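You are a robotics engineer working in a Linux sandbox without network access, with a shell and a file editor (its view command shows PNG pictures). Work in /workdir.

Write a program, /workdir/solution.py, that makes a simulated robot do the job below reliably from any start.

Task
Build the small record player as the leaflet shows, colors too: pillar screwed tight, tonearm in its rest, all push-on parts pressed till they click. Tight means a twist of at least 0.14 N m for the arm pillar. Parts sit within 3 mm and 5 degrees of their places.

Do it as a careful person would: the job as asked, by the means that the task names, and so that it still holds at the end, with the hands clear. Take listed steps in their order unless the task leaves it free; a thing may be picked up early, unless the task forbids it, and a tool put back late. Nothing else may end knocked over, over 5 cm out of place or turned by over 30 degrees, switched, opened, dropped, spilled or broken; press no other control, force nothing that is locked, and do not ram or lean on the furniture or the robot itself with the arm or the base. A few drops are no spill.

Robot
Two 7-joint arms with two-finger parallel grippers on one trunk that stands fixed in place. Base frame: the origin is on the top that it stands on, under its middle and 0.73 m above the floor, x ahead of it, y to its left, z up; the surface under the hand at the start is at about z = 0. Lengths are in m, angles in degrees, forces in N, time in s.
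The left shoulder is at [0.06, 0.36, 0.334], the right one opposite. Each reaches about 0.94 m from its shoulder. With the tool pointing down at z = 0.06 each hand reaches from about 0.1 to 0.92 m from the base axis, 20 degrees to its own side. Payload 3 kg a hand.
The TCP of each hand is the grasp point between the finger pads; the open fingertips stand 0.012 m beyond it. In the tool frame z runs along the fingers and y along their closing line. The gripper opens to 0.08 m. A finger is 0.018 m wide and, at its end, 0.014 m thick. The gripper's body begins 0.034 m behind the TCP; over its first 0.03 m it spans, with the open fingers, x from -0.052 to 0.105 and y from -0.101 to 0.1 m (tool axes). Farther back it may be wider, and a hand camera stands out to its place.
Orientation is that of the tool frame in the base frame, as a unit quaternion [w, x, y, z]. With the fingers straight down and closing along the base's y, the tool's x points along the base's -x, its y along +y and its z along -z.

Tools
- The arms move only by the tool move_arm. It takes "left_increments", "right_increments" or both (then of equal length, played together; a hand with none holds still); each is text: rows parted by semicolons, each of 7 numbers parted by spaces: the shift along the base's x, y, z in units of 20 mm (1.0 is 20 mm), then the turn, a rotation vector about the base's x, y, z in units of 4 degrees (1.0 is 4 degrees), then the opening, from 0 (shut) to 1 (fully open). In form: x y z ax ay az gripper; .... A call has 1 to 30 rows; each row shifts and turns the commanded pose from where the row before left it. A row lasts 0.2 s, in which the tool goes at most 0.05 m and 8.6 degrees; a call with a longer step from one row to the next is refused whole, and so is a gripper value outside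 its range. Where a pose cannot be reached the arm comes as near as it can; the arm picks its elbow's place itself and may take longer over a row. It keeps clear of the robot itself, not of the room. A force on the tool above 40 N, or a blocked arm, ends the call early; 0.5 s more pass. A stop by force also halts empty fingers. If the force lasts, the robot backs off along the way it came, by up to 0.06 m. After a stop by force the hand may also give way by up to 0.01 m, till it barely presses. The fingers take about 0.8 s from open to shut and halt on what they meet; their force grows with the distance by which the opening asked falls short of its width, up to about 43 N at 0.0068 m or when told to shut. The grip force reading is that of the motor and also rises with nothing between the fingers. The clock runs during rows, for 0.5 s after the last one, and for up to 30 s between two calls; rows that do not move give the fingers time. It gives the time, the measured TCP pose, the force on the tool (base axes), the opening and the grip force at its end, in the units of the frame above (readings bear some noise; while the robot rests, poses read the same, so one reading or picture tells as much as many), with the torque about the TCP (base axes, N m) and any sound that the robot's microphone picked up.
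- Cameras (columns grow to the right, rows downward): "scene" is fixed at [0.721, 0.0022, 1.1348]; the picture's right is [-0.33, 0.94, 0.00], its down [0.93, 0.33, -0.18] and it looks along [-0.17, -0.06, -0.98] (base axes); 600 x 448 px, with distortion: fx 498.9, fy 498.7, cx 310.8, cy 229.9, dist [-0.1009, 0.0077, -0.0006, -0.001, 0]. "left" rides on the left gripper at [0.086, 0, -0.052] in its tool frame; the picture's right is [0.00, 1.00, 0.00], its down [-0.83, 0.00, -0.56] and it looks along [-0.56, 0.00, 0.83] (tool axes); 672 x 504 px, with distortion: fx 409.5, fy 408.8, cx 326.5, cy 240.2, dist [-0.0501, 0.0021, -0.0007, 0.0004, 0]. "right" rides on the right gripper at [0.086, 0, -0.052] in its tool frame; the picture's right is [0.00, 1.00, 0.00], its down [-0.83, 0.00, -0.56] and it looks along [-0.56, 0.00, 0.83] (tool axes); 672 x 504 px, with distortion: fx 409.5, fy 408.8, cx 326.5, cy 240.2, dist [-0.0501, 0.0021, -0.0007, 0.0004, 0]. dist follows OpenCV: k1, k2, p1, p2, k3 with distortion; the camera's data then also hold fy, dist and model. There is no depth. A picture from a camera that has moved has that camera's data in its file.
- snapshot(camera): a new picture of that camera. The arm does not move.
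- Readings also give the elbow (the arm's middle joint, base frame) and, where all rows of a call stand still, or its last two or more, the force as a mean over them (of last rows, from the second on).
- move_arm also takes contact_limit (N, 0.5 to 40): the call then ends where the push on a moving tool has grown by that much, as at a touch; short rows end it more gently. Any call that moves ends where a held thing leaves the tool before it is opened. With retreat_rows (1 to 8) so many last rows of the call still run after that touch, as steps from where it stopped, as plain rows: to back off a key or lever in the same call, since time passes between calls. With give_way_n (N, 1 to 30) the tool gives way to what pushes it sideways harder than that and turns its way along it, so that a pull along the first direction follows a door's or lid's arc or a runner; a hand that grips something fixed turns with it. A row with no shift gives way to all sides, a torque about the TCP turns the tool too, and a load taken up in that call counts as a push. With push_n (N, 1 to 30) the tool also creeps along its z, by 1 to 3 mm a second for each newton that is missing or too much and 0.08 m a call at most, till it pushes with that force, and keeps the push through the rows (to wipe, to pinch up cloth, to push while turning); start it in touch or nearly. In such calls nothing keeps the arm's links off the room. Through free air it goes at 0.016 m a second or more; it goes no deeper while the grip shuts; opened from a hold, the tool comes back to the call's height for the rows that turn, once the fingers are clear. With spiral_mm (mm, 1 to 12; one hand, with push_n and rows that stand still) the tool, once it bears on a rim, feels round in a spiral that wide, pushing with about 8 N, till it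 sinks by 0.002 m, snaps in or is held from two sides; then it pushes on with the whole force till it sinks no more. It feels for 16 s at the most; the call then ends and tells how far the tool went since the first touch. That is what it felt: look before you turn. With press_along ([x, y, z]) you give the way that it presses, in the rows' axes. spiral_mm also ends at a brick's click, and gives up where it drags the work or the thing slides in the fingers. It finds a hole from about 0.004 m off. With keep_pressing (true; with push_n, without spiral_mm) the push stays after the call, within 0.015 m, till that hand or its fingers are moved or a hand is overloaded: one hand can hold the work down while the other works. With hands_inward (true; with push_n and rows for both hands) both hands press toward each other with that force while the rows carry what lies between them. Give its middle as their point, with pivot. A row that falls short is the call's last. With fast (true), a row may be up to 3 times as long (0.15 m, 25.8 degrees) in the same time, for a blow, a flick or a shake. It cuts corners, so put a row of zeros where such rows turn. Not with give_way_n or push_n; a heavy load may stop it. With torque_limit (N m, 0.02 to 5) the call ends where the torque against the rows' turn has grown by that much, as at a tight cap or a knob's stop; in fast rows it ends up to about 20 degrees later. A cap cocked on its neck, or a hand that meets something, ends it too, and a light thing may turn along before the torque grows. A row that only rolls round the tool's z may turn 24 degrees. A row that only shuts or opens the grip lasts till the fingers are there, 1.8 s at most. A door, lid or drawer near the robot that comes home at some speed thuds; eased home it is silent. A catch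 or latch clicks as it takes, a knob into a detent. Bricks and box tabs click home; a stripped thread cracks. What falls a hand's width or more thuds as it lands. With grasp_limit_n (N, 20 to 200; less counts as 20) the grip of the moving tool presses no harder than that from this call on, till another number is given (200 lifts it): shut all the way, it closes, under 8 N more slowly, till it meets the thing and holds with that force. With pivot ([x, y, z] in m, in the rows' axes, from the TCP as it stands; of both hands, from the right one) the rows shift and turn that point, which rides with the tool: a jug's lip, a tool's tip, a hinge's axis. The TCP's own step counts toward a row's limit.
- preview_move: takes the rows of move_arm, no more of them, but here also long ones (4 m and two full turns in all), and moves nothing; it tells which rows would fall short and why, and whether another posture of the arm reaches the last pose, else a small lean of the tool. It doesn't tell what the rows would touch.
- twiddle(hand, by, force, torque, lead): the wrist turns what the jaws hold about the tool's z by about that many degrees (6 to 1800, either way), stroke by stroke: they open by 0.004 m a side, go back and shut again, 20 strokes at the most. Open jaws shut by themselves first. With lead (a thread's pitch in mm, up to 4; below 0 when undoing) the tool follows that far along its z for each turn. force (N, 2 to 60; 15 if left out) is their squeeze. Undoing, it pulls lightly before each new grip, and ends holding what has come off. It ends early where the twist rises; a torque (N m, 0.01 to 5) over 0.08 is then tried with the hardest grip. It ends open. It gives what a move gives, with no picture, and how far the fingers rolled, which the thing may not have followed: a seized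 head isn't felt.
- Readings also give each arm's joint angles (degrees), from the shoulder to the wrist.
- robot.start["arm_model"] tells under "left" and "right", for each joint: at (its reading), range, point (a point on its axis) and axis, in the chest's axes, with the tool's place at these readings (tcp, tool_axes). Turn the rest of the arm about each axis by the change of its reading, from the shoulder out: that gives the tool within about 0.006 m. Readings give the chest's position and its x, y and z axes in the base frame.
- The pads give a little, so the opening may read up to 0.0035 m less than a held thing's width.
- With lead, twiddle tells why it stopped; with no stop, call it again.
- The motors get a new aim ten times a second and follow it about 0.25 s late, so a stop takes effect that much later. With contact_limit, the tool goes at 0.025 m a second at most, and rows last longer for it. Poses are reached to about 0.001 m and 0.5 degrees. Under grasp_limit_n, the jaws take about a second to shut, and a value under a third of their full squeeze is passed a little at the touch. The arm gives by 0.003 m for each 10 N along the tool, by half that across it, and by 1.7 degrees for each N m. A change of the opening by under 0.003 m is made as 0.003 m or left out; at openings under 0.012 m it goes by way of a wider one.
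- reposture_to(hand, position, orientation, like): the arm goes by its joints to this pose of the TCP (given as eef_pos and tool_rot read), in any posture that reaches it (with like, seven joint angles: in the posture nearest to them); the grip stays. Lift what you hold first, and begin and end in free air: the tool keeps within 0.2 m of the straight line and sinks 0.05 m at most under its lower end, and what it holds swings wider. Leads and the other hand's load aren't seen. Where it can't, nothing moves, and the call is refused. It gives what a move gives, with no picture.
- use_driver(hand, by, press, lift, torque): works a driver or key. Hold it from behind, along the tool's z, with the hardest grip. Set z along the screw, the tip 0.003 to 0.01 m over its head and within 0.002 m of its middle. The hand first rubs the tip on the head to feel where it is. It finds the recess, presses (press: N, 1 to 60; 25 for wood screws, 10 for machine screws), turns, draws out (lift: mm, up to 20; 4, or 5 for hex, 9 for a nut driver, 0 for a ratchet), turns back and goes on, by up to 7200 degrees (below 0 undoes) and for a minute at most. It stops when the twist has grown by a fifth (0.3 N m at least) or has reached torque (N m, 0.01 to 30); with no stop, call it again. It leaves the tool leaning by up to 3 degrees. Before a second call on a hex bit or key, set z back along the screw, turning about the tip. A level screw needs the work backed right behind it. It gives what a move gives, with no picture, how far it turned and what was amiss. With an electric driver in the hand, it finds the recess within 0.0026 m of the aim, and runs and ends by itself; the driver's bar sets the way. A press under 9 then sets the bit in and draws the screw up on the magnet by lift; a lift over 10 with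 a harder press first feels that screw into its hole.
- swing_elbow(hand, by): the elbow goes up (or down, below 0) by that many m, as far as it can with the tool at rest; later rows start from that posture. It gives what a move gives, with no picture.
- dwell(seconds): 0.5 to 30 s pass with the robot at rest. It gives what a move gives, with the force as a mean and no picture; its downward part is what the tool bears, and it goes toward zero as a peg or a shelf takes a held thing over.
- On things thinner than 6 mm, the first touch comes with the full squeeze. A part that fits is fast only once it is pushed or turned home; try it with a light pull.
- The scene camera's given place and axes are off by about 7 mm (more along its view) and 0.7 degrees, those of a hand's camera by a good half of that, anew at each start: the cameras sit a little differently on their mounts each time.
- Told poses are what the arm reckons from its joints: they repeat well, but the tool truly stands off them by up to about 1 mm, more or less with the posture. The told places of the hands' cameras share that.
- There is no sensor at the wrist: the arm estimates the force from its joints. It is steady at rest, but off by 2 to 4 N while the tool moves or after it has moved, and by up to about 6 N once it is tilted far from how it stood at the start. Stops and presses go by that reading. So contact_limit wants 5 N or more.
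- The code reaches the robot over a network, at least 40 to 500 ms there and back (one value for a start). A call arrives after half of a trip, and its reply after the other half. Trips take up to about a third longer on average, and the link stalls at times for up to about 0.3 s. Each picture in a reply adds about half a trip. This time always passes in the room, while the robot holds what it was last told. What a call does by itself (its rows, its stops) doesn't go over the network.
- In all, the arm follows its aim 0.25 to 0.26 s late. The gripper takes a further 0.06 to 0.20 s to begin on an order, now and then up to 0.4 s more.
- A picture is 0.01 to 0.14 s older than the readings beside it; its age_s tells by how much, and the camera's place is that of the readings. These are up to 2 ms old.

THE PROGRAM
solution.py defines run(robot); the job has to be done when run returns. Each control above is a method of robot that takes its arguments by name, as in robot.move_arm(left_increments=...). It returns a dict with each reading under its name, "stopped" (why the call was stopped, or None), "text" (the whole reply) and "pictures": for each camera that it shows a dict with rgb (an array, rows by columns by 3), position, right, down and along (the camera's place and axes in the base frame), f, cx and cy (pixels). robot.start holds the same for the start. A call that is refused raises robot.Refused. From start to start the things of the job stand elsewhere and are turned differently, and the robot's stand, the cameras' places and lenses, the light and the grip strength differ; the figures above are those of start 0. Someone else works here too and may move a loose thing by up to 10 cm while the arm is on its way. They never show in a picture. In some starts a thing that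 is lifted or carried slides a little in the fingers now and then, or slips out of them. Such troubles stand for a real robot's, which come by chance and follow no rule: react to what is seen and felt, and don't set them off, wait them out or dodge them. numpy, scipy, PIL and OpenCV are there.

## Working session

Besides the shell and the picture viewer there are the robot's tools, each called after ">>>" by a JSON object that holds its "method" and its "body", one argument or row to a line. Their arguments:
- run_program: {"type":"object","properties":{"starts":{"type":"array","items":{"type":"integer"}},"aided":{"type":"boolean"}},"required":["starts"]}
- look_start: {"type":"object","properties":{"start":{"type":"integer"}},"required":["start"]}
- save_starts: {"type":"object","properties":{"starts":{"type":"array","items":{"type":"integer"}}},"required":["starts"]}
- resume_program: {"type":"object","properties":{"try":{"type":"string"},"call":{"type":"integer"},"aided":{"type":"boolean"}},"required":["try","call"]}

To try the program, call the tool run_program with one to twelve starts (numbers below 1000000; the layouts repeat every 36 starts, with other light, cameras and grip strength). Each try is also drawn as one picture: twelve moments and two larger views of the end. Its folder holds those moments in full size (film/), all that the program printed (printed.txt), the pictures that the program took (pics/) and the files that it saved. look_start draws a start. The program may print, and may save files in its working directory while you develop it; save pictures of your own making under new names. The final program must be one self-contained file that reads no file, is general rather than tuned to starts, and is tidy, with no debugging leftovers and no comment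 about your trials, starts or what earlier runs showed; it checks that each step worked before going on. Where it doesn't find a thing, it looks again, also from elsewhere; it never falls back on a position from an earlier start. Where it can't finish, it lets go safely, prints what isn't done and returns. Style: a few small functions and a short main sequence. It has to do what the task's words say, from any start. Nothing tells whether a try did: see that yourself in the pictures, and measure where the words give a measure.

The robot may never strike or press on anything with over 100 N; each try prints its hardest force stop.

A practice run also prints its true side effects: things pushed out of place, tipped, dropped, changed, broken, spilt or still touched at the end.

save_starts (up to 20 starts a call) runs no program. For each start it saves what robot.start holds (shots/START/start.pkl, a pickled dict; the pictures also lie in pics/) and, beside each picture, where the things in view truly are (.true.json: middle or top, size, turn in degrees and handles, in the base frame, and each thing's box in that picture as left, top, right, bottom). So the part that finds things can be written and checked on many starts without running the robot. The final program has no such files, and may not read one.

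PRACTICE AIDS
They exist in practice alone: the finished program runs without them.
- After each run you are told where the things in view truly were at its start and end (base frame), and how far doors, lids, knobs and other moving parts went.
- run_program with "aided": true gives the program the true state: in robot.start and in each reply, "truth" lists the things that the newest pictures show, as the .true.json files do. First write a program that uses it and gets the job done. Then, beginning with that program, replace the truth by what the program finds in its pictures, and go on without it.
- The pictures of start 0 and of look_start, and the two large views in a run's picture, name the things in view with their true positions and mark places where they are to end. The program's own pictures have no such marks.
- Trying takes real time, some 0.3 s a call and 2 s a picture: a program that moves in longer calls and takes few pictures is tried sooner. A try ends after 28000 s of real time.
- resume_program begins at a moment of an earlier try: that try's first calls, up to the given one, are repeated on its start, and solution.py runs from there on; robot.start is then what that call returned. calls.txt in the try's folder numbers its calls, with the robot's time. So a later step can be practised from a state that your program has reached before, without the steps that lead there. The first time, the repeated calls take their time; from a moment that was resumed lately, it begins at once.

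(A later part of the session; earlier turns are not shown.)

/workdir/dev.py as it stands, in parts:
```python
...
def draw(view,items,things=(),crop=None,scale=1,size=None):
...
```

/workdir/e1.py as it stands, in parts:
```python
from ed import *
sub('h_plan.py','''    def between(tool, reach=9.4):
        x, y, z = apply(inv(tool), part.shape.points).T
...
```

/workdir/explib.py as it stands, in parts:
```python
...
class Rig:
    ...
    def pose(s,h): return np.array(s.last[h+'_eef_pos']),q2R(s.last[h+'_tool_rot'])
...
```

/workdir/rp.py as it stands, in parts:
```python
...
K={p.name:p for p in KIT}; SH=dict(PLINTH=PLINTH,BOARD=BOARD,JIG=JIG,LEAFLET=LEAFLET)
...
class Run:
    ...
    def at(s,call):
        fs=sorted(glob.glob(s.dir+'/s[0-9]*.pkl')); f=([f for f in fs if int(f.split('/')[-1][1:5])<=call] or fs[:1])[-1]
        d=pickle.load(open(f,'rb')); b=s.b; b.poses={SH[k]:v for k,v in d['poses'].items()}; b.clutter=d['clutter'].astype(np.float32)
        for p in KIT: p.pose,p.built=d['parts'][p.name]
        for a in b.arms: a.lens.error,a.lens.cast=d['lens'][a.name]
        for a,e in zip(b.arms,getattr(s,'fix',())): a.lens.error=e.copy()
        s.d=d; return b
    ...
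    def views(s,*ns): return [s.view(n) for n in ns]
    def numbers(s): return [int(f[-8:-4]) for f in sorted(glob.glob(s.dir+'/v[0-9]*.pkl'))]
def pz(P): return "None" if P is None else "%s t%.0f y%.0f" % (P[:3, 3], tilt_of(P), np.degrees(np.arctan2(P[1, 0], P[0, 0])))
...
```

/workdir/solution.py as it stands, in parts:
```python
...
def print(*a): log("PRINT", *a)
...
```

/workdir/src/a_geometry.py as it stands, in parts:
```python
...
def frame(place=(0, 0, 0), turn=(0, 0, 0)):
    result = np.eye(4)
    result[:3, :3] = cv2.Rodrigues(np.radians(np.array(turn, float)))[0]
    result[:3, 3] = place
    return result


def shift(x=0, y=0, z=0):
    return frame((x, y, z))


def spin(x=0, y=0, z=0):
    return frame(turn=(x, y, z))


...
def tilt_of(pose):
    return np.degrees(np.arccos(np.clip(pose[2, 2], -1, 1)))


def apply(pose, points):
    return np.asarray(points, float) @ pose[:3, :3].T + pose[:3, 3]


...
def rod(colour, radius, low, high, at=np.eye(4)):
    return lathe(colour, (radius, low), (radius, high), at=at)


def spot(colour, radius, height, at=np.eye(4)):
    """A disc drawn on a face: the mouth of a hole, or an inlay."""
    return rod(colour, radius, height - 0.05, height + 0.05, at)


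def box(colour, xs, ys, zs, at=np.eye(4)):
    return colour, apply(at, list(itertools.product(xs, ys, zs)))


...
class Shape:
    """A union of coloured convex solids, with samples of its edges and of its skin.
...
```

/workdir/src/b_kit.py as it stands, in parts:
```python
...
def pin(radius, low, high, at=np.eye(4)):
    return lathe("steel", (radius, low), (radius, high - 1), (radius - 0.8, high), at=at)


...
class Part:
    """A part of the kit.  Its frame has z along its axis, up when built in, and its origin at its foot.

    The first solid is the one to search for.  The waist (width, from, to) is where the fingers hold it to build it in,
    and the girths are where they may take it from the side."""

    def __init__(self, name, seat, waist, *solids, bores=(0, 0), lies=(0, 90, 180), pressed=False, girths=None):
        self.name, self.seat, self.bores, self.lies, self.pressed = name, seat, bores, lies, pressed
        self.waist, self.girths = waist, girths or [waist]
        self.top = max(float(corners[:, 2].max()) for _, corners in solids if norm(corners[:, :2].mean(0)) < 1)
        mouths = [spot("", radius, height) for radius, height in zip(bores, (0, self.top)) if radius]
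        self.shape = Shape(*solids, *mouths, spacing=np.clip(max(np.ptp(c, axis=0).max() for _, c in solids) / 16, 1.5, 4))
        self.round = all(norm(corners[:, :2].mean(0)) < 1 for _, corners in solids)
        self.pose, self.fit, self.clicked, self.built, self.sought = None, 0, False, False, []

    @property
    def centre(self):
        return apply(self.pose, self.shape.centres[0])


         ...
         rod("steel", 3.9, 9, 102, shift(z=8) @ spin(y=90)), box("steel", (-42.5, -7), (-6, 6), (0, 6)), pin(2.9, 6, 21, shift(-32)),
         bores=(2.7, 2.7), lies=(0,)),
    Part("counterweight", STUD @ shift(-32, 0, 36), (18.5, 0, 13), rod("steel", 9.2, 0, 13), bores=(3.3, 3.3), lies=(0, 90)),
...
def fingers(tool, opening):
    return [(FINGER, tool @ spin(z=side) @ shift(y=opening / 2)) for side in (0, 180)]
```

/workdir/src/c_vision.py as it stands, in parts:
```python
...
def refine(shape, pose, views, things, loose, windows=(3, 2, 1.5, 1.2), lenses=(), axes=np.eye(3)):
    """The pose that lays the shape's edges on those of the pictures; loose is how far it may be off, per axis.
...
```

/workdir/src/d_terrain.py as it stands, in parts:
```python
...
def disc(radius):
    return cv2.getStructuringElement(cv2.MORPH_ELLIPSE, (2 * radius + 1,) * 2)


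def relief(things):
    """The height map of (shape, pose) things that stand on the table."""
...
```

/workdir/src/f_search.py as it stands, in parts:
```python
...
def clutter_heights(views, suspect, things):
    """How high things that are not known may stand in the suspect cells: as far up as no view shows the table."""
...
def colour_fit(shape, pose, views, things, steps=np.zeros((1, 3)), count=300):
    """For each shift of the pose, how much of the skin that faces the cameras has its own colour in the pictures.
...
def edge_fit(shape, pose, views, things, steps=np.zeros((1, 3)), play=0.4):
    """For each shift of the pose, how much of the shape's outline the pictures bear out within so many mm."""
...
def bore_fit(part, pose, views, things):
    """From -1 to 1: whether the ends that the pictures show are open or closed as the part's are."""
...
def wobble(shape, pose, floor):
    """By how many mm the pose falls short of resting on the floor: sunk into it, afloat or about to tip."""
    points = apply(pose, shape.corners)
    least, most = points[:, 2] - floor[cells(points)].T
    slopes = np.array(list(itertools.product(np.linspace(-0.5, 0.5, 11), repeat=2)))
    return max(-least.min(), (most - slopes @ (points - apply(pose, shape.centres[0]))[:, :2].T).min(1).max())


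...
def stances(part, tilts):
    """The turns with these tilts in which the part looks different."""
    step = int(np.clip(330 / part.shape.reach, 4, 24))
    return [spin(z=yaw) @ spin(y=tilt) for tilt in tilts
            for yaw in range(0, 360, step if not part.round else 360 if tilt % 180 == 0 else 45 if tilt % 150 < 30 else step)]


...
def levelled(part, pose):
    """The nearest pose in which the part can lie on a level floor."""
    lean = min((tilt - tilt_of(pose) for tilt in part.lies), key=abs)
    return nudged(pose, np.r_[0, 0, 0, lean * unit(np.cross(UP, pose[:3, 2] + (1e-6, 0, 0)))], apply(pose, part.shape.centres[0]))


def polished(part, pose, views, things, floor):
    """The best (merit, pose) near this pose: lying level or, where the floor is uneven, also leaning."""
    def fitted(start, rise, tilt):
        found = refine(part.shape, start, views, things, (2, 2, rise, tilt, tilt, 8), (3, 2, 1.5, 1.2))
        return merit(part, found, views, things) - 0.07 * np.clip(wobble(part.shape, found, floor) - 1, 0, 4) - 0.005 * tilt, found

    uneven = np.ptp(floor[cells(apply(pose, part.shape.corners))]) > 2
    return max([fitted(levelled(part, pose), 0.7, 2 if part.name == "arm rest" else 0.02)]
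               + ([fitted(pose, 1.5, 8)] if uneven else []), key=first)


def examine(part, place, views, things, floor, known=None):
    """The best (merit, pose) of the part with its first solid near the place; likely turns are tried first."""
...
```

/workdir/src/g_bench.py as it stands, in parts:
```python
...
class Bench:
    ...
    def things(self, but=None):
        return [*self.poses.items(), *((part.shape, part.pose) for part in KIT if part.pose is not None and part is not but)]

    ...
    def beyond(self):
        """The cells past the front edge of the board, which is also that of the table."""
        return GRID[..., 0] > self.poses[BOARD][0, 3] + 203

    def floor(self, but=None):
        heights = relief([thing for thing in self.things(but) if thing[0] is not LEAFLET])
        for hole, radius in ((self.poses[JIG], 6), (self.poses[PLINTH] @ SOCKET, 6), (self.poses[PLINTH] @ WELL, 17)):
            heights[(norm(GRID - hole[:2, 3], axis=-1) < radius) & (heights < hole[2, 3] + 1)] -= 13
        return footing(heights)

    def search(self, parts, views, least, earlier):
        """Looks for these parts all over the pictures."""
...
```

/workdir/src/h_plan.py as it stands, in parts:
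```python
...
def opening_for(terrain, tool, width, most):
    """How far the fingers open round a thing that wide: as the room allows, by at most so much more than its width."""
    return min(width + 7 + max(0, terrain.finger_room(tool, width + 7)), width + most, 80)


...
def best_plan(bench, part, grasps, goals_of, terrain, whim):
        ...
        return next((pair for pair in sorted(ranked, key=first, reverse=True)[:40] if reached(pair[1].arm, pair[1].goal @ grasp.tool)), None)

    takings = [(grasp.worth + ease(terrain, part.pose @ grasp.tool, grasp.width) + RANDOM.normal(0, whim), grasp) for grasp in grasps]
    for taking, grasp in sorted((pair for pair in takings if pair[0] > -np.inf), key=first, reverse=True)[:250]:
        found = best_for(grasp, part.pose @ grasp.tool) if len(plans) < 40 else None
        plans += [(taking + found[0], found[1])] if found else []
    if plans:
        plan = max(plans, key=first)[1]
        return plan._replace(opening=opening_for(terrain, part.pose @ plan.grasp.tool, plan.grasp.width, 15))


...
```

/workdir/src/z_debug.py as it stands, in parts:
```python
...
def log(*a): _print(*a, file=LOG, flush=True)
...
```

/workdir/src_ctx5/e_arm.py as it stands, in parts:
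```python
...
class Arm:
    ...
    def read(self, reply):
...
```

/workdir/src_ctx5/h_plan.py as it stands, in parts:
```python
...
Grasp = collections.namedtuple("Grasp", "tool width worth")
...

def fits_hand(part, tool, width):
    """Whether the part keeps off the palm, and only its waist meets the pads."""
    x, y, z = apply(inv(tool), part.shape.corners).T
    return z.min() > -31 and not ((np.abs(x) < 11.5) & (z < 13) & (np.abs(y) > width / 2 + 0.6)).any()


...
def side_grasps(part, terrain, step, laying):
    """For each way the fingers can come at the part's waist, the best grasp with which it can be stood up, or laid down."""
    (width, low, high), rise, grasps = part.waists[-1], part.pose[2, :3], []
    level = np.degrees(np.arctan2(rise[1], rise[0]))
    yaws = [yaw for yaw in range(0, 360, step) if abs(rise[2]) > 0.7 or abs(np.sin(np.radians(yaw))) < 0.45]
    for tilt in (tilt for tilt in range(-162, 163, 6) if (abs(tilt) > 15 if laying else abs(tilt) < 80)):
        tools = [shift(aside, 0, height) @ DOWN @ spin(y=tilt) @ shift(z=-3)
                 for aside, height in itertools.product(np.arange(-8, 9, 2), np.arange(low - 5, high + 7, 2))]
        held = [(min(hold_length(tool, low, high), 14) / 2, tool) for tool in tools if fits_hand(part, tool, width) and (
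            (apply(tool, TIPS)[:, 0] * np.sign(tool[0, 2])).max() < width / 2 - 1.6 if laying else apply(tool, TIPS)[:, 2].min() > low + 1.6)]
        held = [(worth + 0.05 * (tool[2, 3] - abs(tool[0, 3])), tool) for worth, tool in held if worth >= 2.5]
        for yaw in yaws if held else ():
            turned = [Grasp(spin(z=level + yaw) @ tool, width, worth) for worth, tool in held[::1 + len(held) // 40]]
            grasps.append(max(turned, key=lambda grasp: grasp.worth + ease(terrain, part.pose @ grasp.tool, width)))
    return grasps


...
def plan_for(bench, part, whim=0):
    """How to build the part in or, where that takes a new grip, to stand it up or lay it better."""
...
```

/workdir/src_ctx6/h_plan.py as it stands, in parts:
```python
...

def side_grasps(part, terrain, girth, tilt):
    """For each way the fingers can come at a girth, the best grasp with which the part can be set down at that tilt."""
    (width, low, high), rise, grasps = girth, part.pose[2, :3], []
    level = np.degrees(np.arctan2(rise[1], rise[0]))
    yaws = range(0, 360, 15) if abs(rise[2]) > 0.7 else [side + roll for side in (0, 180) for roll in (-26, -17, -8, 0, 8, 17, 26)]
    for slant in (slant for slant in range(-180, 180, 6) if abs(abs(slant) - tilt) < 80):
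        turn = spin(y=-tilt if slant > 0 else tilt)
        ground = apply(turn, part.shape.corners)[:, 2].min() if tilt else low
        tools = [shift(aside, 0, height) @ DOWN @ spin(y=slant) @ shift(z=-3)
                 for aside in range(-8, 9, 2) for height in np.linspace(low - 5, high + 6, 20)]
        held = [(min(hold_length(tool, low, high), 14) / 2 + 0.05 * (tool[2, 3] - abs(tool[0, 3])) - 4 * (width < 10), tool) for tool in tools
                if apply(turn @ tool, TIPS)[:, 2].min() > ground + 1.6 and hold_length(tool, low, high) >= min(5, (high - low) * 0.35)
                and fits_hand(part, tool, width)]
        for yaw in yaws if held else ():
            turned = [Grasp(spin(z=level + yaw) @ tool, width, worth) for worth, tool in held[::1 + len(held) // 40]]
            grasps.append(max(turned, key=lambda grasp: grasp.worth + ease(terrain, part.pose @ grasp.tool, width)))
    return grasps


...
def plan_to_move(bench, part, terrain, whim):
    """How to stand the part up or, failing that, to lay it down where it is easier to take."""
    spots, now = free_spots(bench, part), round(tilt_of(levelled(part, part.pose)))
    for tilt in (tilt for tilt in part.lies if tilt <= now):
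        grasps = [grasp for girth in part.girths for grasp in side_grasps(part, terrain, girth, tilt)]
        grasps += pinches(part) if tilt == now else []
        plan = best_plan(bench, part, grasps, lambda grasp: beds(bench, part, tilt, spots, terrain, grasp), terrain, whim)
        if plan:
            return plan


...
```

```bash
cd /workdir && cp final_v7.py solution.py; for d in $(ls -d runs/036_*); do echo "== $d $(tail -1 $d/log.txt)"; grep -h -E "PRINT|FAILED|leant|REFUSED|Traceback|crack|thud" $d/log.txt | sed -E 's/; the commanded pose.*//; s/ +/ /g' | cut -c1-200; done
```

```text
== runs/036_start340 END wall 3330 cpu 349 calls 958 rss 367
PRINT Trying again: the left arm did not get where it was sent: stopped in row 5 (left hand): the held thing left the tool
PRINT Trying again: the right arm did not get where it was sent: stopped in row 3 (right hand): the held thing left the tool
PRINT Trying again: the right arm did not get where it was sent: stopped in row 4 (right hand): the held thing left the tool
== runs/036_start343 END wall 2537 cpu 129 calls 809 rss 362
 REFUSED reposture_to [389.5 312.7 85.2] it found no way there; nothing moved
PRINT Trying again: the hand met something on its way to the tonearm
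== runs/036_start344 END wall 2249 cpu 121 calls 807 rss 361
== runs/036_start345 END wall 2309 cpu 130 calls 766 rss 354
PRINT Trying again: there is no way to take the tonearm
== runs/036_start346 END wall 2243 cpu 133 calls 765 rss 354
== runs/036_start347 END wall 2018 cpu 89 calls 699 rss 354
== runs/036_start348 END wall 2736 cpu 253 calls 890 rss 364
PRINT Trying again: the bearing bush is not where it was
PRINT Trying again: the left arm did not get where it was sent: stopped (left hand): the held thing left the tool
PRINT Trying again: the left arm did not get where it was sent: stopped in row 4 (left hand): the held thing left the tool
== runs/036_start349 END wall 2645 cpu 205 calls 943 rss 367
 #213 r repo p[681.5 65.2 104.2] w0.0 F[-1.2 -1. -0.4] Tz-0.06 heard: thud / stopped (right hand): the held thing left the tool
PRINT Trying again: the right arm did not get where it was sent: stopped (right hand): the held thing left the tool
PRINT Trying again: the right arm did not get where it was sent: stopped in row 6 (right hand): the held thing left the tool
PRINT Trying again: the tonearm is not where it was
PRINT Trying again: the left arm did not get where it was sent: stopped in row 2 (left hand): the held thing left the tool
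== runs/036_start350 END wall 4780 cpu 872 calls 1744 rss 368
PRINT Trying again: the motor pulley is not where it was
PRINT Trying again: the motor pulley is not where it was
PRINT Trying again: the motor pulley is not where it was
PRINT Trying again: the hand met something on its way to the motor pulley
PRINT Trying again: the hand met something on its way to the motor pulley
PRINT Trying again: the hand met something on its way to the motor pulley
PRINT Trying again: the left arm did not get where it was sent: stopped in row 7 (left hand): the held thing left the tool
PRINT Trying again: the tonearm is not where it was
PRINT Trying again: the tonearm is not where it was
PRINT Trying again: the tonearm is not where it was
PRINT Trying again: the tonearm is not where it was
PRINT Trying again: the tonearm is not where it was
PRINT Trying again: the tonearm is not where it was
PRINT Trying again: the tonearm is not where it was
PRINT Trying again: the tonearm has moved
PRINT Trying again: the fingers did not get the tonearm
PRINT Trying again: the tonearm is not where it was
PRINT Trying again: the tonearm is not where it was
PRINT Trying again: the tonearm is not where it was
PRINT Trying again: the tonearm is not where it was
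PRINT Trying again: the tonearm is not where it was
PRINT Trying again: the tonearm is not where it was
PRINT Trying again: the tonearm is not where it was
PRINT Trying again: the tonearm is not where it was
PRINT Trying again: the tonearm has moved
PRINT Trying again: the tonearm has moved
FAILED the tonearm could not be built in
== runs/036_start351 END wall 2999 cpu 246 calls 974 rss 363
PRINT Trying again: the arm rest is not where it was
 REFUSED reposture_to [536.7 423.2 172.7] it found no way there; nothing moved
PRINT Trying again: the right arm did not get where it was sent: stopped in row 7 (right hand): the held thing left the tool
PRINT Trying again: the left arm did not get where it was sent: stopped (left hand): the held thing left the tool
```

```bash
cd /workdir && export OMP_NUM_THREADS=1 OPENBLAS_NUM_THREADS=1 && cmp solution.py final_v7.py && echo v7; cat rp.py dev.py | cut -c1-220; W=200 ./lg 036_start350 tonearm | head -30
```

```text
v7
"""replay helpers for runs with the debug layer"""
from dev import *
import pickle,glob,sys,time
np.set_printoptions(suppress=True,precision=2,linewidth=190)
K={p.name:p for p in KIT}; SH=dict(PLINTH=PLINTH,BOARD=BOARD,JIG=JIG,LEAFLET=LEAFLET)
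class Rob:
    Refused=RuntimeError
class Run:
    def __init__(s,name):
        s.dir=glob.glob('/workdir/runs/%s*'%name)[0]; s.start=int(s.dir.split('start')[-1])
        r=Rob(); r.start=load(s.start%36); s.b=Bench(r); s.at(0)
    def at(s,call):
        fs=sorted(glob.glob(s.dir+'/s[0-9]*.pkl')); f=([f for f in fs if int(f.split('/')[-1][1:5])<=call] or fs[:1])[-1]
        d=pickle.load(open(f,'rb')); b=s.b; b.poses={SH[k]:v for k,v in d['poses'].items()}; b.clutter=d['clutter'].astype(np.float32)
        for p in KIT: p.pose,p.built=d['parts'][p.name]
        for a in b.arms: a.lens.error,a.lens.cast=d['lens'][a.name]
        for a,e in zip(b.arms,getattr(s,'fix',())): a.lens.error=e.copy()
        s.d=d; return b
    def recal(s):
        b=s.at(58); far=s.views(*[n for n in s.numbers() if n<=58]); P=b.poses[PLINTH]
        for w in ((3,2,1.5,1),(1.5,1)): P=refine(PLINTH,P,far,(),(10,10,.3,.01,.01,2),w,[a.lens for a in b.arms])
        s.fix=[a.lens.error.copy() for a in b.arms]
    def view(s,n):
        p=pickle.load(open(s.dir+'/v%04d.pkl'%n,'rb')); p['rgb']=cv2.imdecode(p['rgb'],1)
        v=View(p,s.b.arms[p['hand']=='right'].lens,p['opening']); v.truth=p['truth']; v.number=n; return v
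    def views(s,*ns): return [s.view(n) for n in ns]
    def numbers(s): return [int(f[-8:-4]) for f in sorted(glob.glob(s.dir+'/v[0-9]*.pkl'))]
def pz(P): return "None" if P is None else "%s t%.0f y%.0f" % (P[:3, 3], tilt_of(P), np.degrees(np.arctan2(P[1, 0], P[0, 0])))
def hmap(b,p,c,R=170,s=3,but=True):
    H=np.maximum(relief(b.things(p if but else None)),b.clutter); i,j=cells(np.array(c)); n=R//2
    H=np.pad(H,n)[i:i+2*n,j:j+2*n]; im=cv2.applyColorMap(np.clip(H*2.3,0,255).astype(np.uint8),cv2.COLORMAP_TURBO)[...,::-1]
    im=cv2.resize(im,None,fx=s,fy=s,interpolation=cv2.INTER_NEAREST); cv2.circle(im,(n*s,n*s),4,(255,255,255),1)
    for a in range(10,2*n,15):
        for d in range(10,2*n,15): cv2.putText(im,'%d'%H[a,d],(d*s-8,a*s+4),0,.35,(255,255,255),1)
    return im
def ortho(V,c,z,things=(),R=170,s=3):
    n=R//2; g=np.dstack(np.meshgrid(*[np.arange(2*n*s)*2/s-R]*2,indexing='ij'))+c[:2]; P=np.insert(g,2,z,axis=2)
    return [sample(v.picture['rgb'],v.project(P)) for v in V]
import glob
exec(''.join(open(f).read() for f in sorted(glob.glob('/workdir/src/[a-y]_*.py'))))
from tools import pk, rep, save, grid, load, truth, ruled, warp, plinth as true_plinth
def draw(view,items,things=(),crop=None,scale=1,size=None):
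    im=view.picture['rgb']; o=np.zeros(2)
    if crop is not None:
        c=view.project(np.array(crop[0],float)); r=int(crop[1]*view.picture['f']/norm(view.camera[:3,3]-crop[0]))
        o=np.round(c)-r; im=cv2.getRectSubPix(im,(2*r+1,2*r+1),tuple(np.round(c).astype(float))); scale=size/(2*r+1)
    im=cv2.resize(im,(size,size) if crop is not None else None,fx=scale,fy=scale,interpolation=cv2.INTER_CUBIC)
    im=(255*(im/255.)**0.75).astype(np.uint8)
    for shape,pose in items:
        for p in Outline(shape,pose,view,things).pixels:
            q=(p-o+0.5)*scale-0.5; cv2.circle(im,(int(q[0]*8),int(q[1]*8)),6,(255,0,255),-1,cv2.LINE_AA,3)
    return im
==== tonearm #727 wall 2118
locate fit 1.15 [403.1 222.3 8.5] t0 y0
plan_for left FINAL lean 0>0 room 6,8 worth 6.5 grasp [0. 0. 13.9] goal [460. 56.2 75.1] t0 y0
 #740 l move {'cl': 9} p[403.2 222. 22.3] w35.0 F[2.1 -2.1 0.8] Tz0.13 
 #741 l move p[403.2 222. 22.3] w19.1 F[2.2 -2.1 0.8] Tz0.12 
seen_in_hand v742 change [-1.1 -0.1 -0.5][0. 0.5 -0.1] fit 0.87
 #743 l move p[403. 222.3 142.3] w0.0 F[0.8 -1. -2.5] Tz-0.08 row 7: the held thing left the tool
PRINT Trying again: the left arm did not get where it was sent: row 7: the held thing left the tool
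survey #786 plinth [515.4 -0.5 45.1] t0 y0 missing [] weak ['tonearm 0.75'] (22s)
PRINT Trying again: the tonearm is not where it was
survey #834 plinth [515.3 -0.7 45.1] t0 y0 missing [] weak ['tonearm 0.82'] (22s)
PRINT Trying again: the tonearm is not where it was
survey #882 plinth [515.2 -0.6 45.1] t0 y0 missing [] weak ['tonearm 0.85'] (22s)
PRINT Trying again: the tonearm is not where it was
survey #930 plinth [515.1 -0.5 45.3] t0 y0 missing [] weak ['tonearm 0.84'] (23s)
PRINT Trying again: the tonearm is not where it was
survey #978 plinth [515.3 -0.7 45.1] t0 y0 missing [] weak ['tonearm 0.80'] (24s)
PRINT Trying again: the tonearm is not where it was
survey #1026 plinth [515.1 -0.6 45.2] t0 y0 missing [] weak ['tonearm 0.84'] (24s)
PRINT Trying again: the tonearm is not where it was
survey #1074 plinth [515.4 -0.7 45.1] t0 y0 missing [] weak ['tonearm 0.64'] (21s)
PRINT Trying again: the tonearm is not where it was
survey #1122 plinth [515.1 -0.5 45.2] t0 y0 missing [] weak ['tonearm 0.83'] (24s)
locate fit 0.72 [581.6 301.9 9.9] t0 y-156
plan_for left FINAL lean 0>0 room 22,8 worth 4.2 grasp [0. 0. 18.4] goal [459.9 55.3 75.1] t0 y0
PRINT Trying again: the tonearm has moved
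locate fit 1.04 [379.7 193. 17.9] t11 y32
plan_for left FINAL lean 11>0 room 12,8 worth 6.5 grasp [0. 0. 13.9] goal [459.9 55.3 75.1] t0 y0
 #1149 l move {'cl': 9} p[379.5 195.6 31.9] w34.7 F[0.6 -1.1 0.8] Tz0.28 
 #1150 l move p[379.4 195.7 31.9] w15.8 F[0.5 -1.5 1.1] Tz0.29 
```

```bash
cd /workdir && export OMP_NUM_THREADS=1 OPENBLAS_NUM_THREADS=1 && cat > t_s350.py <<'E'
from rp import *
r=Run('036_start350'); b=r.at(790); N=[n for n in r.numbers() if 786<n<800][:4]; V=r.views(*N); print(N,pz(K['tonearm'].pose))
cv2.imwrite('tmp/m.png',cv2.resize(np.vstack([np.hstack([v.picture['rgb'] for v in V[k:k+2]]) for k in (0,2)])[...,::-1],None,fx=.8,fy=.8,interpolation=cv2.INTER_AREA))
E
python t_s350.py; printf 'def run(robot):\n    pass\n' > solution.py
```

```text
[788, 790, 792, 794] [377.76 196.06   9.47] t0 y32
```

>>> {"method": "resume_program", "body": {
  "try": "036_start350",
  "call": 1
}}

```text
start 350: the program ran to its end; ended at 2 s after 0 calls; force stops 0; side effects: none; picture: runs/037_start350/film.png
truly, at the start (base frame, m): idler wheel middle [0.581, -0.358, 0.014], turned 121.0 degrees; bearing bush middle [0.626, -0.226, 0.02], turned 162.0 degrees; player platter middle [0.439, -0.297, 0.031], turned 90.0 degrees; record weight middle [0.697, -0.084, 0.018], turned -135.0 degrees; kit tonearm middle [0.447, 0.222, 0.02], turned 90.0 degrees; counterweight middle [0.668, 0.45, 0.007], turned 106.0 degrees; speaker unit middle [0.555, 0.479, 0.013], turned -24.0 degrees; motor pulley middle [0.641, -0.434, 0.009], turned 97.0 degrees; idler cap middle [0.698, -0.234, 0.014], turned 41.0 degrees; arm pillar middle [0.677, 0.084, 0.023], turned -89.0 degrees; arm rest middle [0.421, 0.289, 0.017], turned 147.0 degrees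; pivot cap middle [0.659, 0.16, 0.016], turned 59.0 degrees; speaker grille middle [0.5, 0.368, 0.018], turned 158.0 degrees; ribbed knob middle [0.606, 0.202, 0.019], turned -162.0 degrees; ribbed knob middle [0.712, 0.184, 0.019], turned -157.0 degrees; player plinth middle [0.516, 0.0, 0.058], turned 90.0 degrees
truly, at the end (base frame, m): idler wheel middle [0.581, -0.358, 0.014], turned 121.0 degrees; bearing bush middle [0.626, -0.226, 0.02], turned 162.0 degrees; player platter middle [0.439, -0.297, 0.031], turned 90.0 degrees; record weight middle [0.697, -0.084, 0.018], turned -135.0 degrees; kit tonearm middle [0.447, 0.222, 0.02], turned 90.0 degrees; counterweight middle [0.668, 0.45, 0.007], turned 106.0 degrees; speaker unit middle [0.555, 0.479, 0.013], turned -24.0 degrees; motor pulley middle [0.641, -0.434, 0.009], turned 97.0 degrees; idler cap middle [0.698, -0.234, 0.014], turned 41.0 degrees; arm pillar middle [0.677, 0.084, 0.023], turned -89.0 degrees; arm rest middle [0.421, 0.289, 0.017], turned 147.0 degrees; pivot cap middle [0.659, 0.16, 0.016], turned 59.0 degrees; speaker grille middle [0.5, 0.368, 0.018], turned 158.0 degrees; ribbed knob middle [0.606, 0.202, 0.019], turned -162.0 degrees; ribbed knob middle [0.712, 0.184, 0.019], turned -157.0 degrees; player plinth middle [0.516, 0.0, 0.058], turned 90.0 degrees
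```

```bash
cd /workdir && cp final_v7.py solution.py
```

```text
(no output)
```

View /workdir/tmp/m.png

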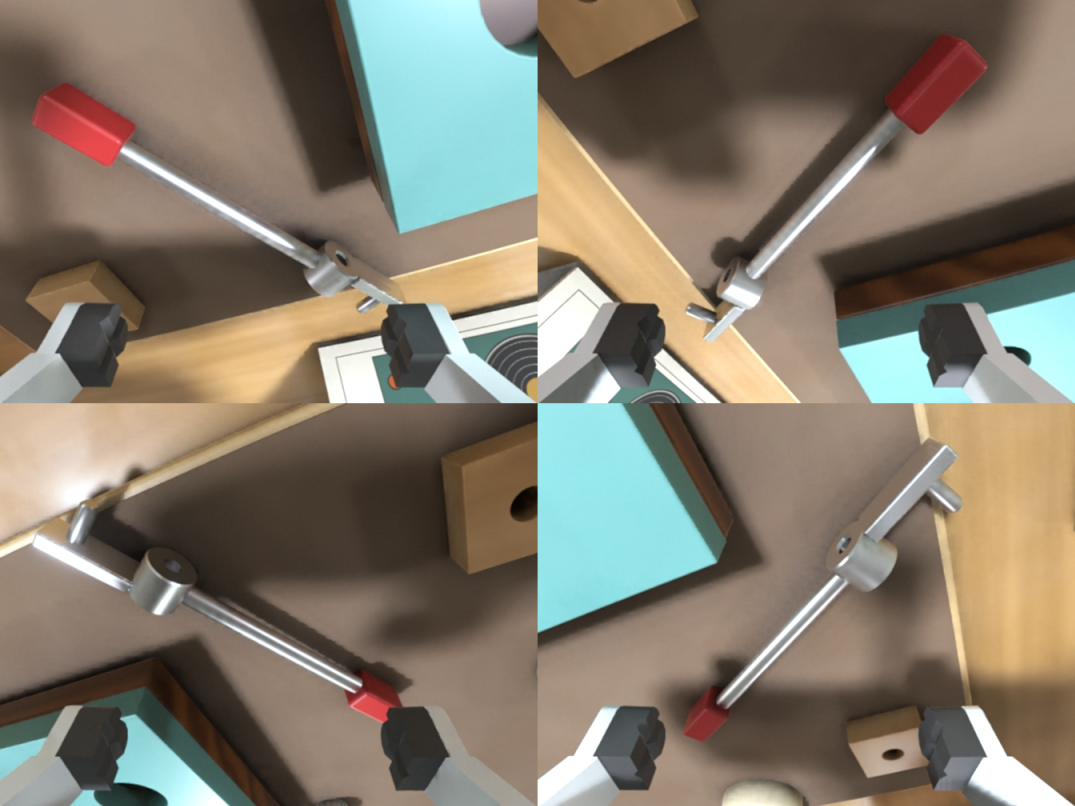

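```bash
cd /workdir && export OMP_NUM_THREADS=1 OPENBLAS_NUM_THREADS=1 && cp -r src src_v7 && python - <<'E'
def sub(f,a,b):
    f='src/'+f; s=open(f).read(); assert s.count(a)==1,(f,a,s.count(a)); open(f,'w').write(s.replace(a,b))
sub('b_kit.py','''    and the girths are where they may take it from the side."""''','''    and the girths are where they may take it from the side, round its axis or that of a further frame.
    The lies are the tilts in which it can rest, and the flanks its turns about its axis when it rests on its side."""''')
sub('b_kit.py','pressed=False, girths=None):','pressed=False, girths=None, flanks=(0,)):')
sub('b_kit.py','self.waist, self.girths = waist, girths or [waist]','self.waist, self.girths, self.flanks = waist, girths or [waist], flanks')
sub('b_kit.py','bores=(2.7, 2.7), lies=(0,)),','bores=(2.7, 2.7), lies=(0, 90), flanks=(90, -90), girths=[(20, 0, 16), (5.8, 6, 21, shift(-32) @ spin(z=90))]),')
sub('f_search.py','''    return [spin(z=yaw) @ spin(y=tilt) for tilt in tilts
''','''    return [spin(z=yaw) @ spin(y=tilt) @ spin(z=flank) for tilt in tilts for flank in (part.flanks if tilt > 45 else (0,))
''')
sub('f_search.py','''    return max([fitted(levelled(part, pose), 0.7, 2 if part.name == "arm rest" else 0.02)]
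               + ([fitted(pose, 1.5, 8)] if uneven else []), key=first)''','''    rocks = part.name == "arm rest" or (not part.round and tilt_of(pose) > 45)
    return max([fitted(levelled(part, pose), 0.7, 2 if rocks else 0.02)] + ([fitted(pose, 1.5, 8)] if uneven else []), key=first)''')
sub('h_plan.py','''def fits_hand(part, tool, width):
    """Whether the part keeps off the palm, and nothing wider than that meets the pads."""
    x, y, z = apply(inv(tool), part.shape.corners).T
    return z.min() > -31 and not ((np.abs(x) < 11.5) & (z < 13) & (np.abs(y) > width / 2 + 0.6)).any()
''','''def leeway(part, tool, width):
    """By how much more than that width the fingers can open before the rest of the part is in their way."""
    x, y, z = apply(inv(tool), part.shape.corners).T
    beside = np.abs(y[(np.abs(x) < 11.5) & (z < 13) & (np.abs(y) > width / 2 + 0.6)])
    return 2 * (beside.min(initial=np.inf) - 15) - width


def fits_hand(part, tool, width):
    """Whether the part keeps off the palm, and nothing wider than that meets the fingers."""
    return apply(inv(tool), part.shape.corners)[:, 2].min() > -31 and leeway(part, tool, width) > 7
''')
sub('h_plan.py','def side_grasps(part, terrain, girth, tilt):','def side_grasps(part, terrain, tilt, width, low, high, at=np.eye(4)):')
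sub('h_plan.py','(width, low, high), rise, grasps = girth, part.pose[2, :3], []','rise, grasps = (part.pose @ at)[2, :3], []')
sub('h_plan.py','ground = apply(turn, part.shape.corners)[:, 2].min() if tilt else low','ground = apply(turn @ inv(at), part.shape.corners)[:, 2].min() if tilt else low')
sub('h_plan.py','''                and fits_hand(part, tool, width)]
        for yaw''','''                and fits_hand(part, at @ tool, width)]
        for yaw''')
sub('h_plan.py','Grasp(spin(z=level + yaw) @ tool, width, worth)','Grasp(at @ spin(z=level + yaw) @ tool, width, worth)')
sub('h_plan.py','side_grasps(part, terrain, girth, tilt)]','side_grasps(part, terrain, tilt, *girth)]')
sub('h_plan.py','''        return plan._replace(opening=opening_for(terrain, part.pose @ plan.grasp.tool, plan.grasp.width, 15))''','''        tool, width, _ = plan.grasp
        return plan._replace(opening=opening_for(terrain, part.pose @ tool, width, min(15, leeway(part, tool, width))))''')
E
cat > t_s350.py <<'E'
from rp import *
r=Run('036_start350'); b=r.at(790); p=K['tonearm']
S=r.views(*[n for n in r.numbers() if 744<n<=786]); p.pose=None; t=time.time(); b.search([p],S,0.6,{}); print('survey',len(S),'%.2f'%p.fit,pz(p.pose),p.pose[2,:3],'%.0fs'%(time.time()-t))
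V=r.views(788,790,792,794); t=time.time(); p.fit,p.pose=examine(p,p.centre,V,b.things(p),b.floor(p),p.pose); print('close %.2f'%p.fit,pz(p.pose),p.pose[2,:3],'%.0fs'%(time.time()-t))
unknown=(cv2.dilate(relief(b.things()),disc(3))==0)&~b.beyond(); b.clutter=cv2.dilate(clutter_heights(S,unknown,list(b.poses.items())),disc(4))
t=time.time(); pl=plan_for(b,p,1); a,e=p.pose@pl.grasp.tool,pl.goal@pl.grasp.tool
print(pl.arm.name,'lean %.0f>%.0f'%(180-tilt_of(a),180-tilt_of(e)),'w',pl.grasp.width,'open',pl.opening,'worth',pl.grasp.worth,pz(pl.goal),'%.0fs'%(time.time()-t)); print(pl.grasp.tool)
cv2.imwrite('tmp/m.png',np.hstack([draw(v,[(p.shape,p.pose),*fingers(a,pl.opening)],crop=(apply(p.pose,(-10,0,8)),60),size=400) for v in V[1:]])[...,::-1])
E
python t_s350.py
```

```text
survey 18 0.96 [382.64 189.26  18.81] t90 y32 [-0.01 -1.    0.01] 20s
close 0.87 [382.68 189.64  18.8 ] t91 y32 [-0.02 -1.   -0.01] 7s
right lean 0>1 w 7.80288614762662 open 22.80288614762662 worth -0.11469802108951721 [ 403.21 -311.07   19.39] t90 y-0 6s
[[ 1.    0.    0.02 55.39]
 [-0.02  0.01  1.   -6.  ]
 [ 0.   -1.    0.01  7.93]
 [ 0.    0.    0.    1.  ]]
```

View /workdir/tmp/m.png

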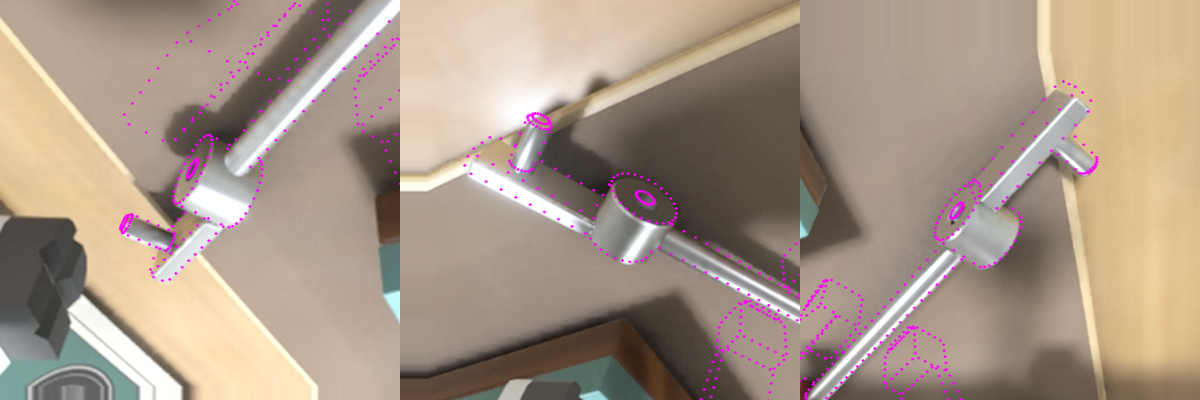

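```bash
cd /workdir && export OMP_NUM_THREADS=1 OPENBLAS_NUM_THREADS=1 && cat > t_dim.py <<'E'
from rp import *
import re
p=K['tonearm']; SETS=[]
def add(r,ns,pose):
    V=r.views(*ns); b=r.b; fit,pose=examine(p,apply(pose,p.shape.centres[0]),V,b.things(p),b.floor(p),pose); SETS.append([V,b.things(p),pose]); print(r.start,ns,'%.2f'%fit,pz(pose)); return pose
r=Run('036_start350'); r.at(790); P=add(r,(788,790,792,794),p.pose); add(r,[n for n in r.numbers() if n>882][:4],P)
for s in (344,346,347,348):
    r=Run('036_start%d'%s); n=int(re.search(r'==== tonearm #(\d+)',open(r.dir+'/log.txt').read())[1]); r.at(n+14); add(r,[k for k in r.numbers() if k>n][:4],p.pose)
D=dict(h0=102,h1=128,hw=7.5,hz0=0,hz1=13,R=10,H=16,r=3.9,tz=8,t0=-42.5,tw=6,tz0=0,tz1=6,pr=2.9,pz=21,px=-32)
def shape(d):
    return Shape(box("red",(d['h0'],d['h1']),(-d['hw'],d['hw']),(d['hz0'],d['hz1'])),rod("steel",d['R'],0,d['H']),rod("steel",d['r'],9,d['h0'],shift(z=d['tz'])@spin(y=90)),
      box("steel",(d['t0'],-7),(-d['tw'],d['tw']),(d['tz0'],d['tz1'])),pin(d['pr'],d['tz1'],d['pz'],shift(d['px'])),spot("",2.7,0),spot("",2.7,d['H']),spacing=4)
def score(d,keep=False):
    sh=shape(d); F=[]
    for s in SETS:
        t=2 if tilt_of(s[2])>45 else .02; P=refine(sh,s[2],s[0],s[1],(2,2,.7,t,t,8),(2,1.2)); F.append(edge_fit(sh,P,s[0],s[1])[0])
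        if keep: s[2]=P
    return (np.array(F) if keep else np.dot(F,[2,2,1,1,1,1])/8)
print(score(D,True)); best=score(D)
for step in (1,.5,.5):
    for k in D:
        if k in('R','H'): continue
        for e in (step,-step,2*step,-2*step):
            d=dict(D,**{k:D[k]+e*(.3 if k in('r','pr') else 1)}); f=score(d)
            if f>best+.0008: best,D=f,d; break
    print(score(D,True),{k:round(v,2) for k,v in D.items()},flush=True); best=score(D)
print([pz(s[2]) for s in SETS])
sh=shape(D); V,_,P=SETS[0]
cv2.imwrite('tmp/m.png',np.vstack([np.hstack([draw(v,[(sh,P)],crop=(apply(P,c),R),size=300) for v in V]) for c,R in(((-18,0,8),36),((112,0,7),26))])[...,::-1])
E
timeout 560 python t_dim.py
```

```text
350 (788, 790, 792, 794) 0.85 [576.84 310.78  21.34] t92 y-155
350 [884, 886, 888, 890] 0.87 [383.03 190.18  19.04] t91 y32
344 [513, 515, 517, 519] 1.27 [403.54 222.12   8.7 ] t0 y0
346 [413, 417, 419, 421] 1.20 [390.26  69.47   8.9 ] t0 y88
347 [403, 405, 407, 409] 1.32 [453.38 322.13   8.22] t0 y0
348 [456, 458, 460, 462] 1.22 [453.13 273.06   9.02] t0 y0
[0.44 0.65 0.75 0.73 0.8  0.73]
[0.46 0.74 0.78 0.76 0.82 0.79] {'h0': 101, 'h1': 127, 'hw': 7.5, 'hz0': 0, 'hz1': 12, 'R': 10, 'H': 16, 'r': 3.6, 'tz': 8, 't0': -41.5, 'tw': 7, 'tz0': 1, 'tz1': 6, 'pr': 2.6, 'pz': 21, 'px': -32}
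[0.48 0.77 0.78 0.78 0.84 0.81] {'h0': 100.5, 'h1': 127, 'hw': 7.5, 'hz0': 0.5, 'hz1': 12, 'R': 10, 'H': 16, 'r': 3.6, 'tz': 8.5, 't0': -41.5, 'tw': 7, 'tz0': 0.5, 'tz1': 6, 'pr': 2.6, 'pz': 21.5, 'px': -31.5}
[0.49 0.76 0.79 0.79 0.85 0.82] {'h0': 100.5, 'h1': 127, 'hw': 7.5, 'hz0': 1.0, 'hz1': 12, 'R': 10, 'H': 16, 'r': 3.45, 'tz': 8.5, 't0': -41.5, 'tw': 7, 'tz0': 0.5, 'tz1': 6, 'pr': 2.6, 'pz': 21.5, 'px': -31.5}
['[575.24 312.04  25.61] t91 y-154', '[383.32 189.58  19.66] t91 y32', '[403.52 222.07   9.36] t0 y0', '[390.21  69.48   9.36] t0 y88', '[453.52 322.12   8.8 ] t0 y0', '[453.23 273.     9.76] t0 y0']
```

View /workdir/tmp/m.png

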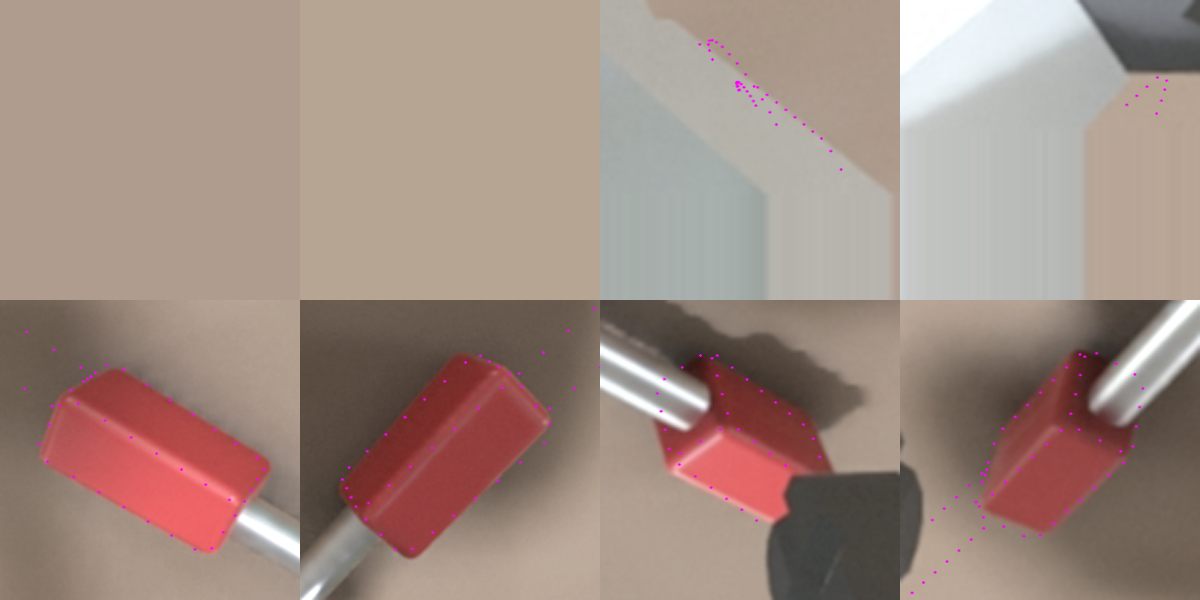

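```bash
cd /workdir && export OMP_NUM_THREADS=1 OPENBLAS_NUM_THREADS=1 && python - <<'E'
s=open('t_dim.py').read()
s=s.replace("P=add(r,(788,790,792,794),p.pose); add(r,[n for n in r.numbers() if n>882][:4],P)","P=add(r,[n for n in r.numbers() if n>882][:4],p.pose); SETS.append([r.views(788,790,792,794),r.b.things(p),P]); FL=r.b.floor(p)")
s=s.replace("sh=shape(D); V","sh=shape(D)\nfor V,T,P in SETS: print('edge %.2f colour %.2f bore %.2f wobble %.1f'%(edge_fit(sh,P,V,T)[0],colour_fit(sh,P,V,T)[0],bore_fit(p,P,V,T),wobble(sh,P,FL)))\nV")
open('t_dim.py','w').write(s)
E
timeout 560 python t_dim.py | tail -9
```

```text
[0.76 0.77 0.79 0.78 0.85 0.81] {'h0': 100.5, 'h1': 127, 'hw': 7.5, 'hz0': 1, 'hz1': 13, 'R': 10, 'H': 16, 'r': 3.6, 'tz': 9, 't0': -41.0, 'tw': 7, 'tz0': 1, 'tz1': 6, 'pr': 3.05, 'pz': 21, 'px': -31.5}
[0.77 0.78 0.8  0.78 0.86 0.81] {'h0': 100.5, 'h1': 127.5, 'hw': 7.0, 'hz0': 1, 'hz1': 13, 'R': 10, 'H': 16, 'r': 3.6, 'tz': 9, 't0': -41.0, 'tw': 7, 'tz0': 0.5, 'tz1': 6, 'pr': 2.9, 'pz': 21, 'px': -31.5}
['[383.09 189.51  19.52] t91 y32', '[382.9 189.7  19.3] t90 y32', '[403.42 222.     9.28] t0 y0', '[390.26  69.41   9.48] t0 y88', '[453.41 322.12   8.79] t0 y0', '[453.16 272.98   9.62] t0 y0']
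edge 0.77 colour 0.38 bore -0.25 wobble 0.7
edge 0.78 colour 0.37 bore -0.14 wobble 0.6
edge 0.80 colour 0.61 bore 0.88 wobble 0.4
edge 0.78 colour 0.52 bore 0.87 wobble 0.4
edge 0.86 colour 0.64 bore 0.87 wobble 0.0
edge 0.81 colour 0.55 bore 0.88 wobble 0.7
```

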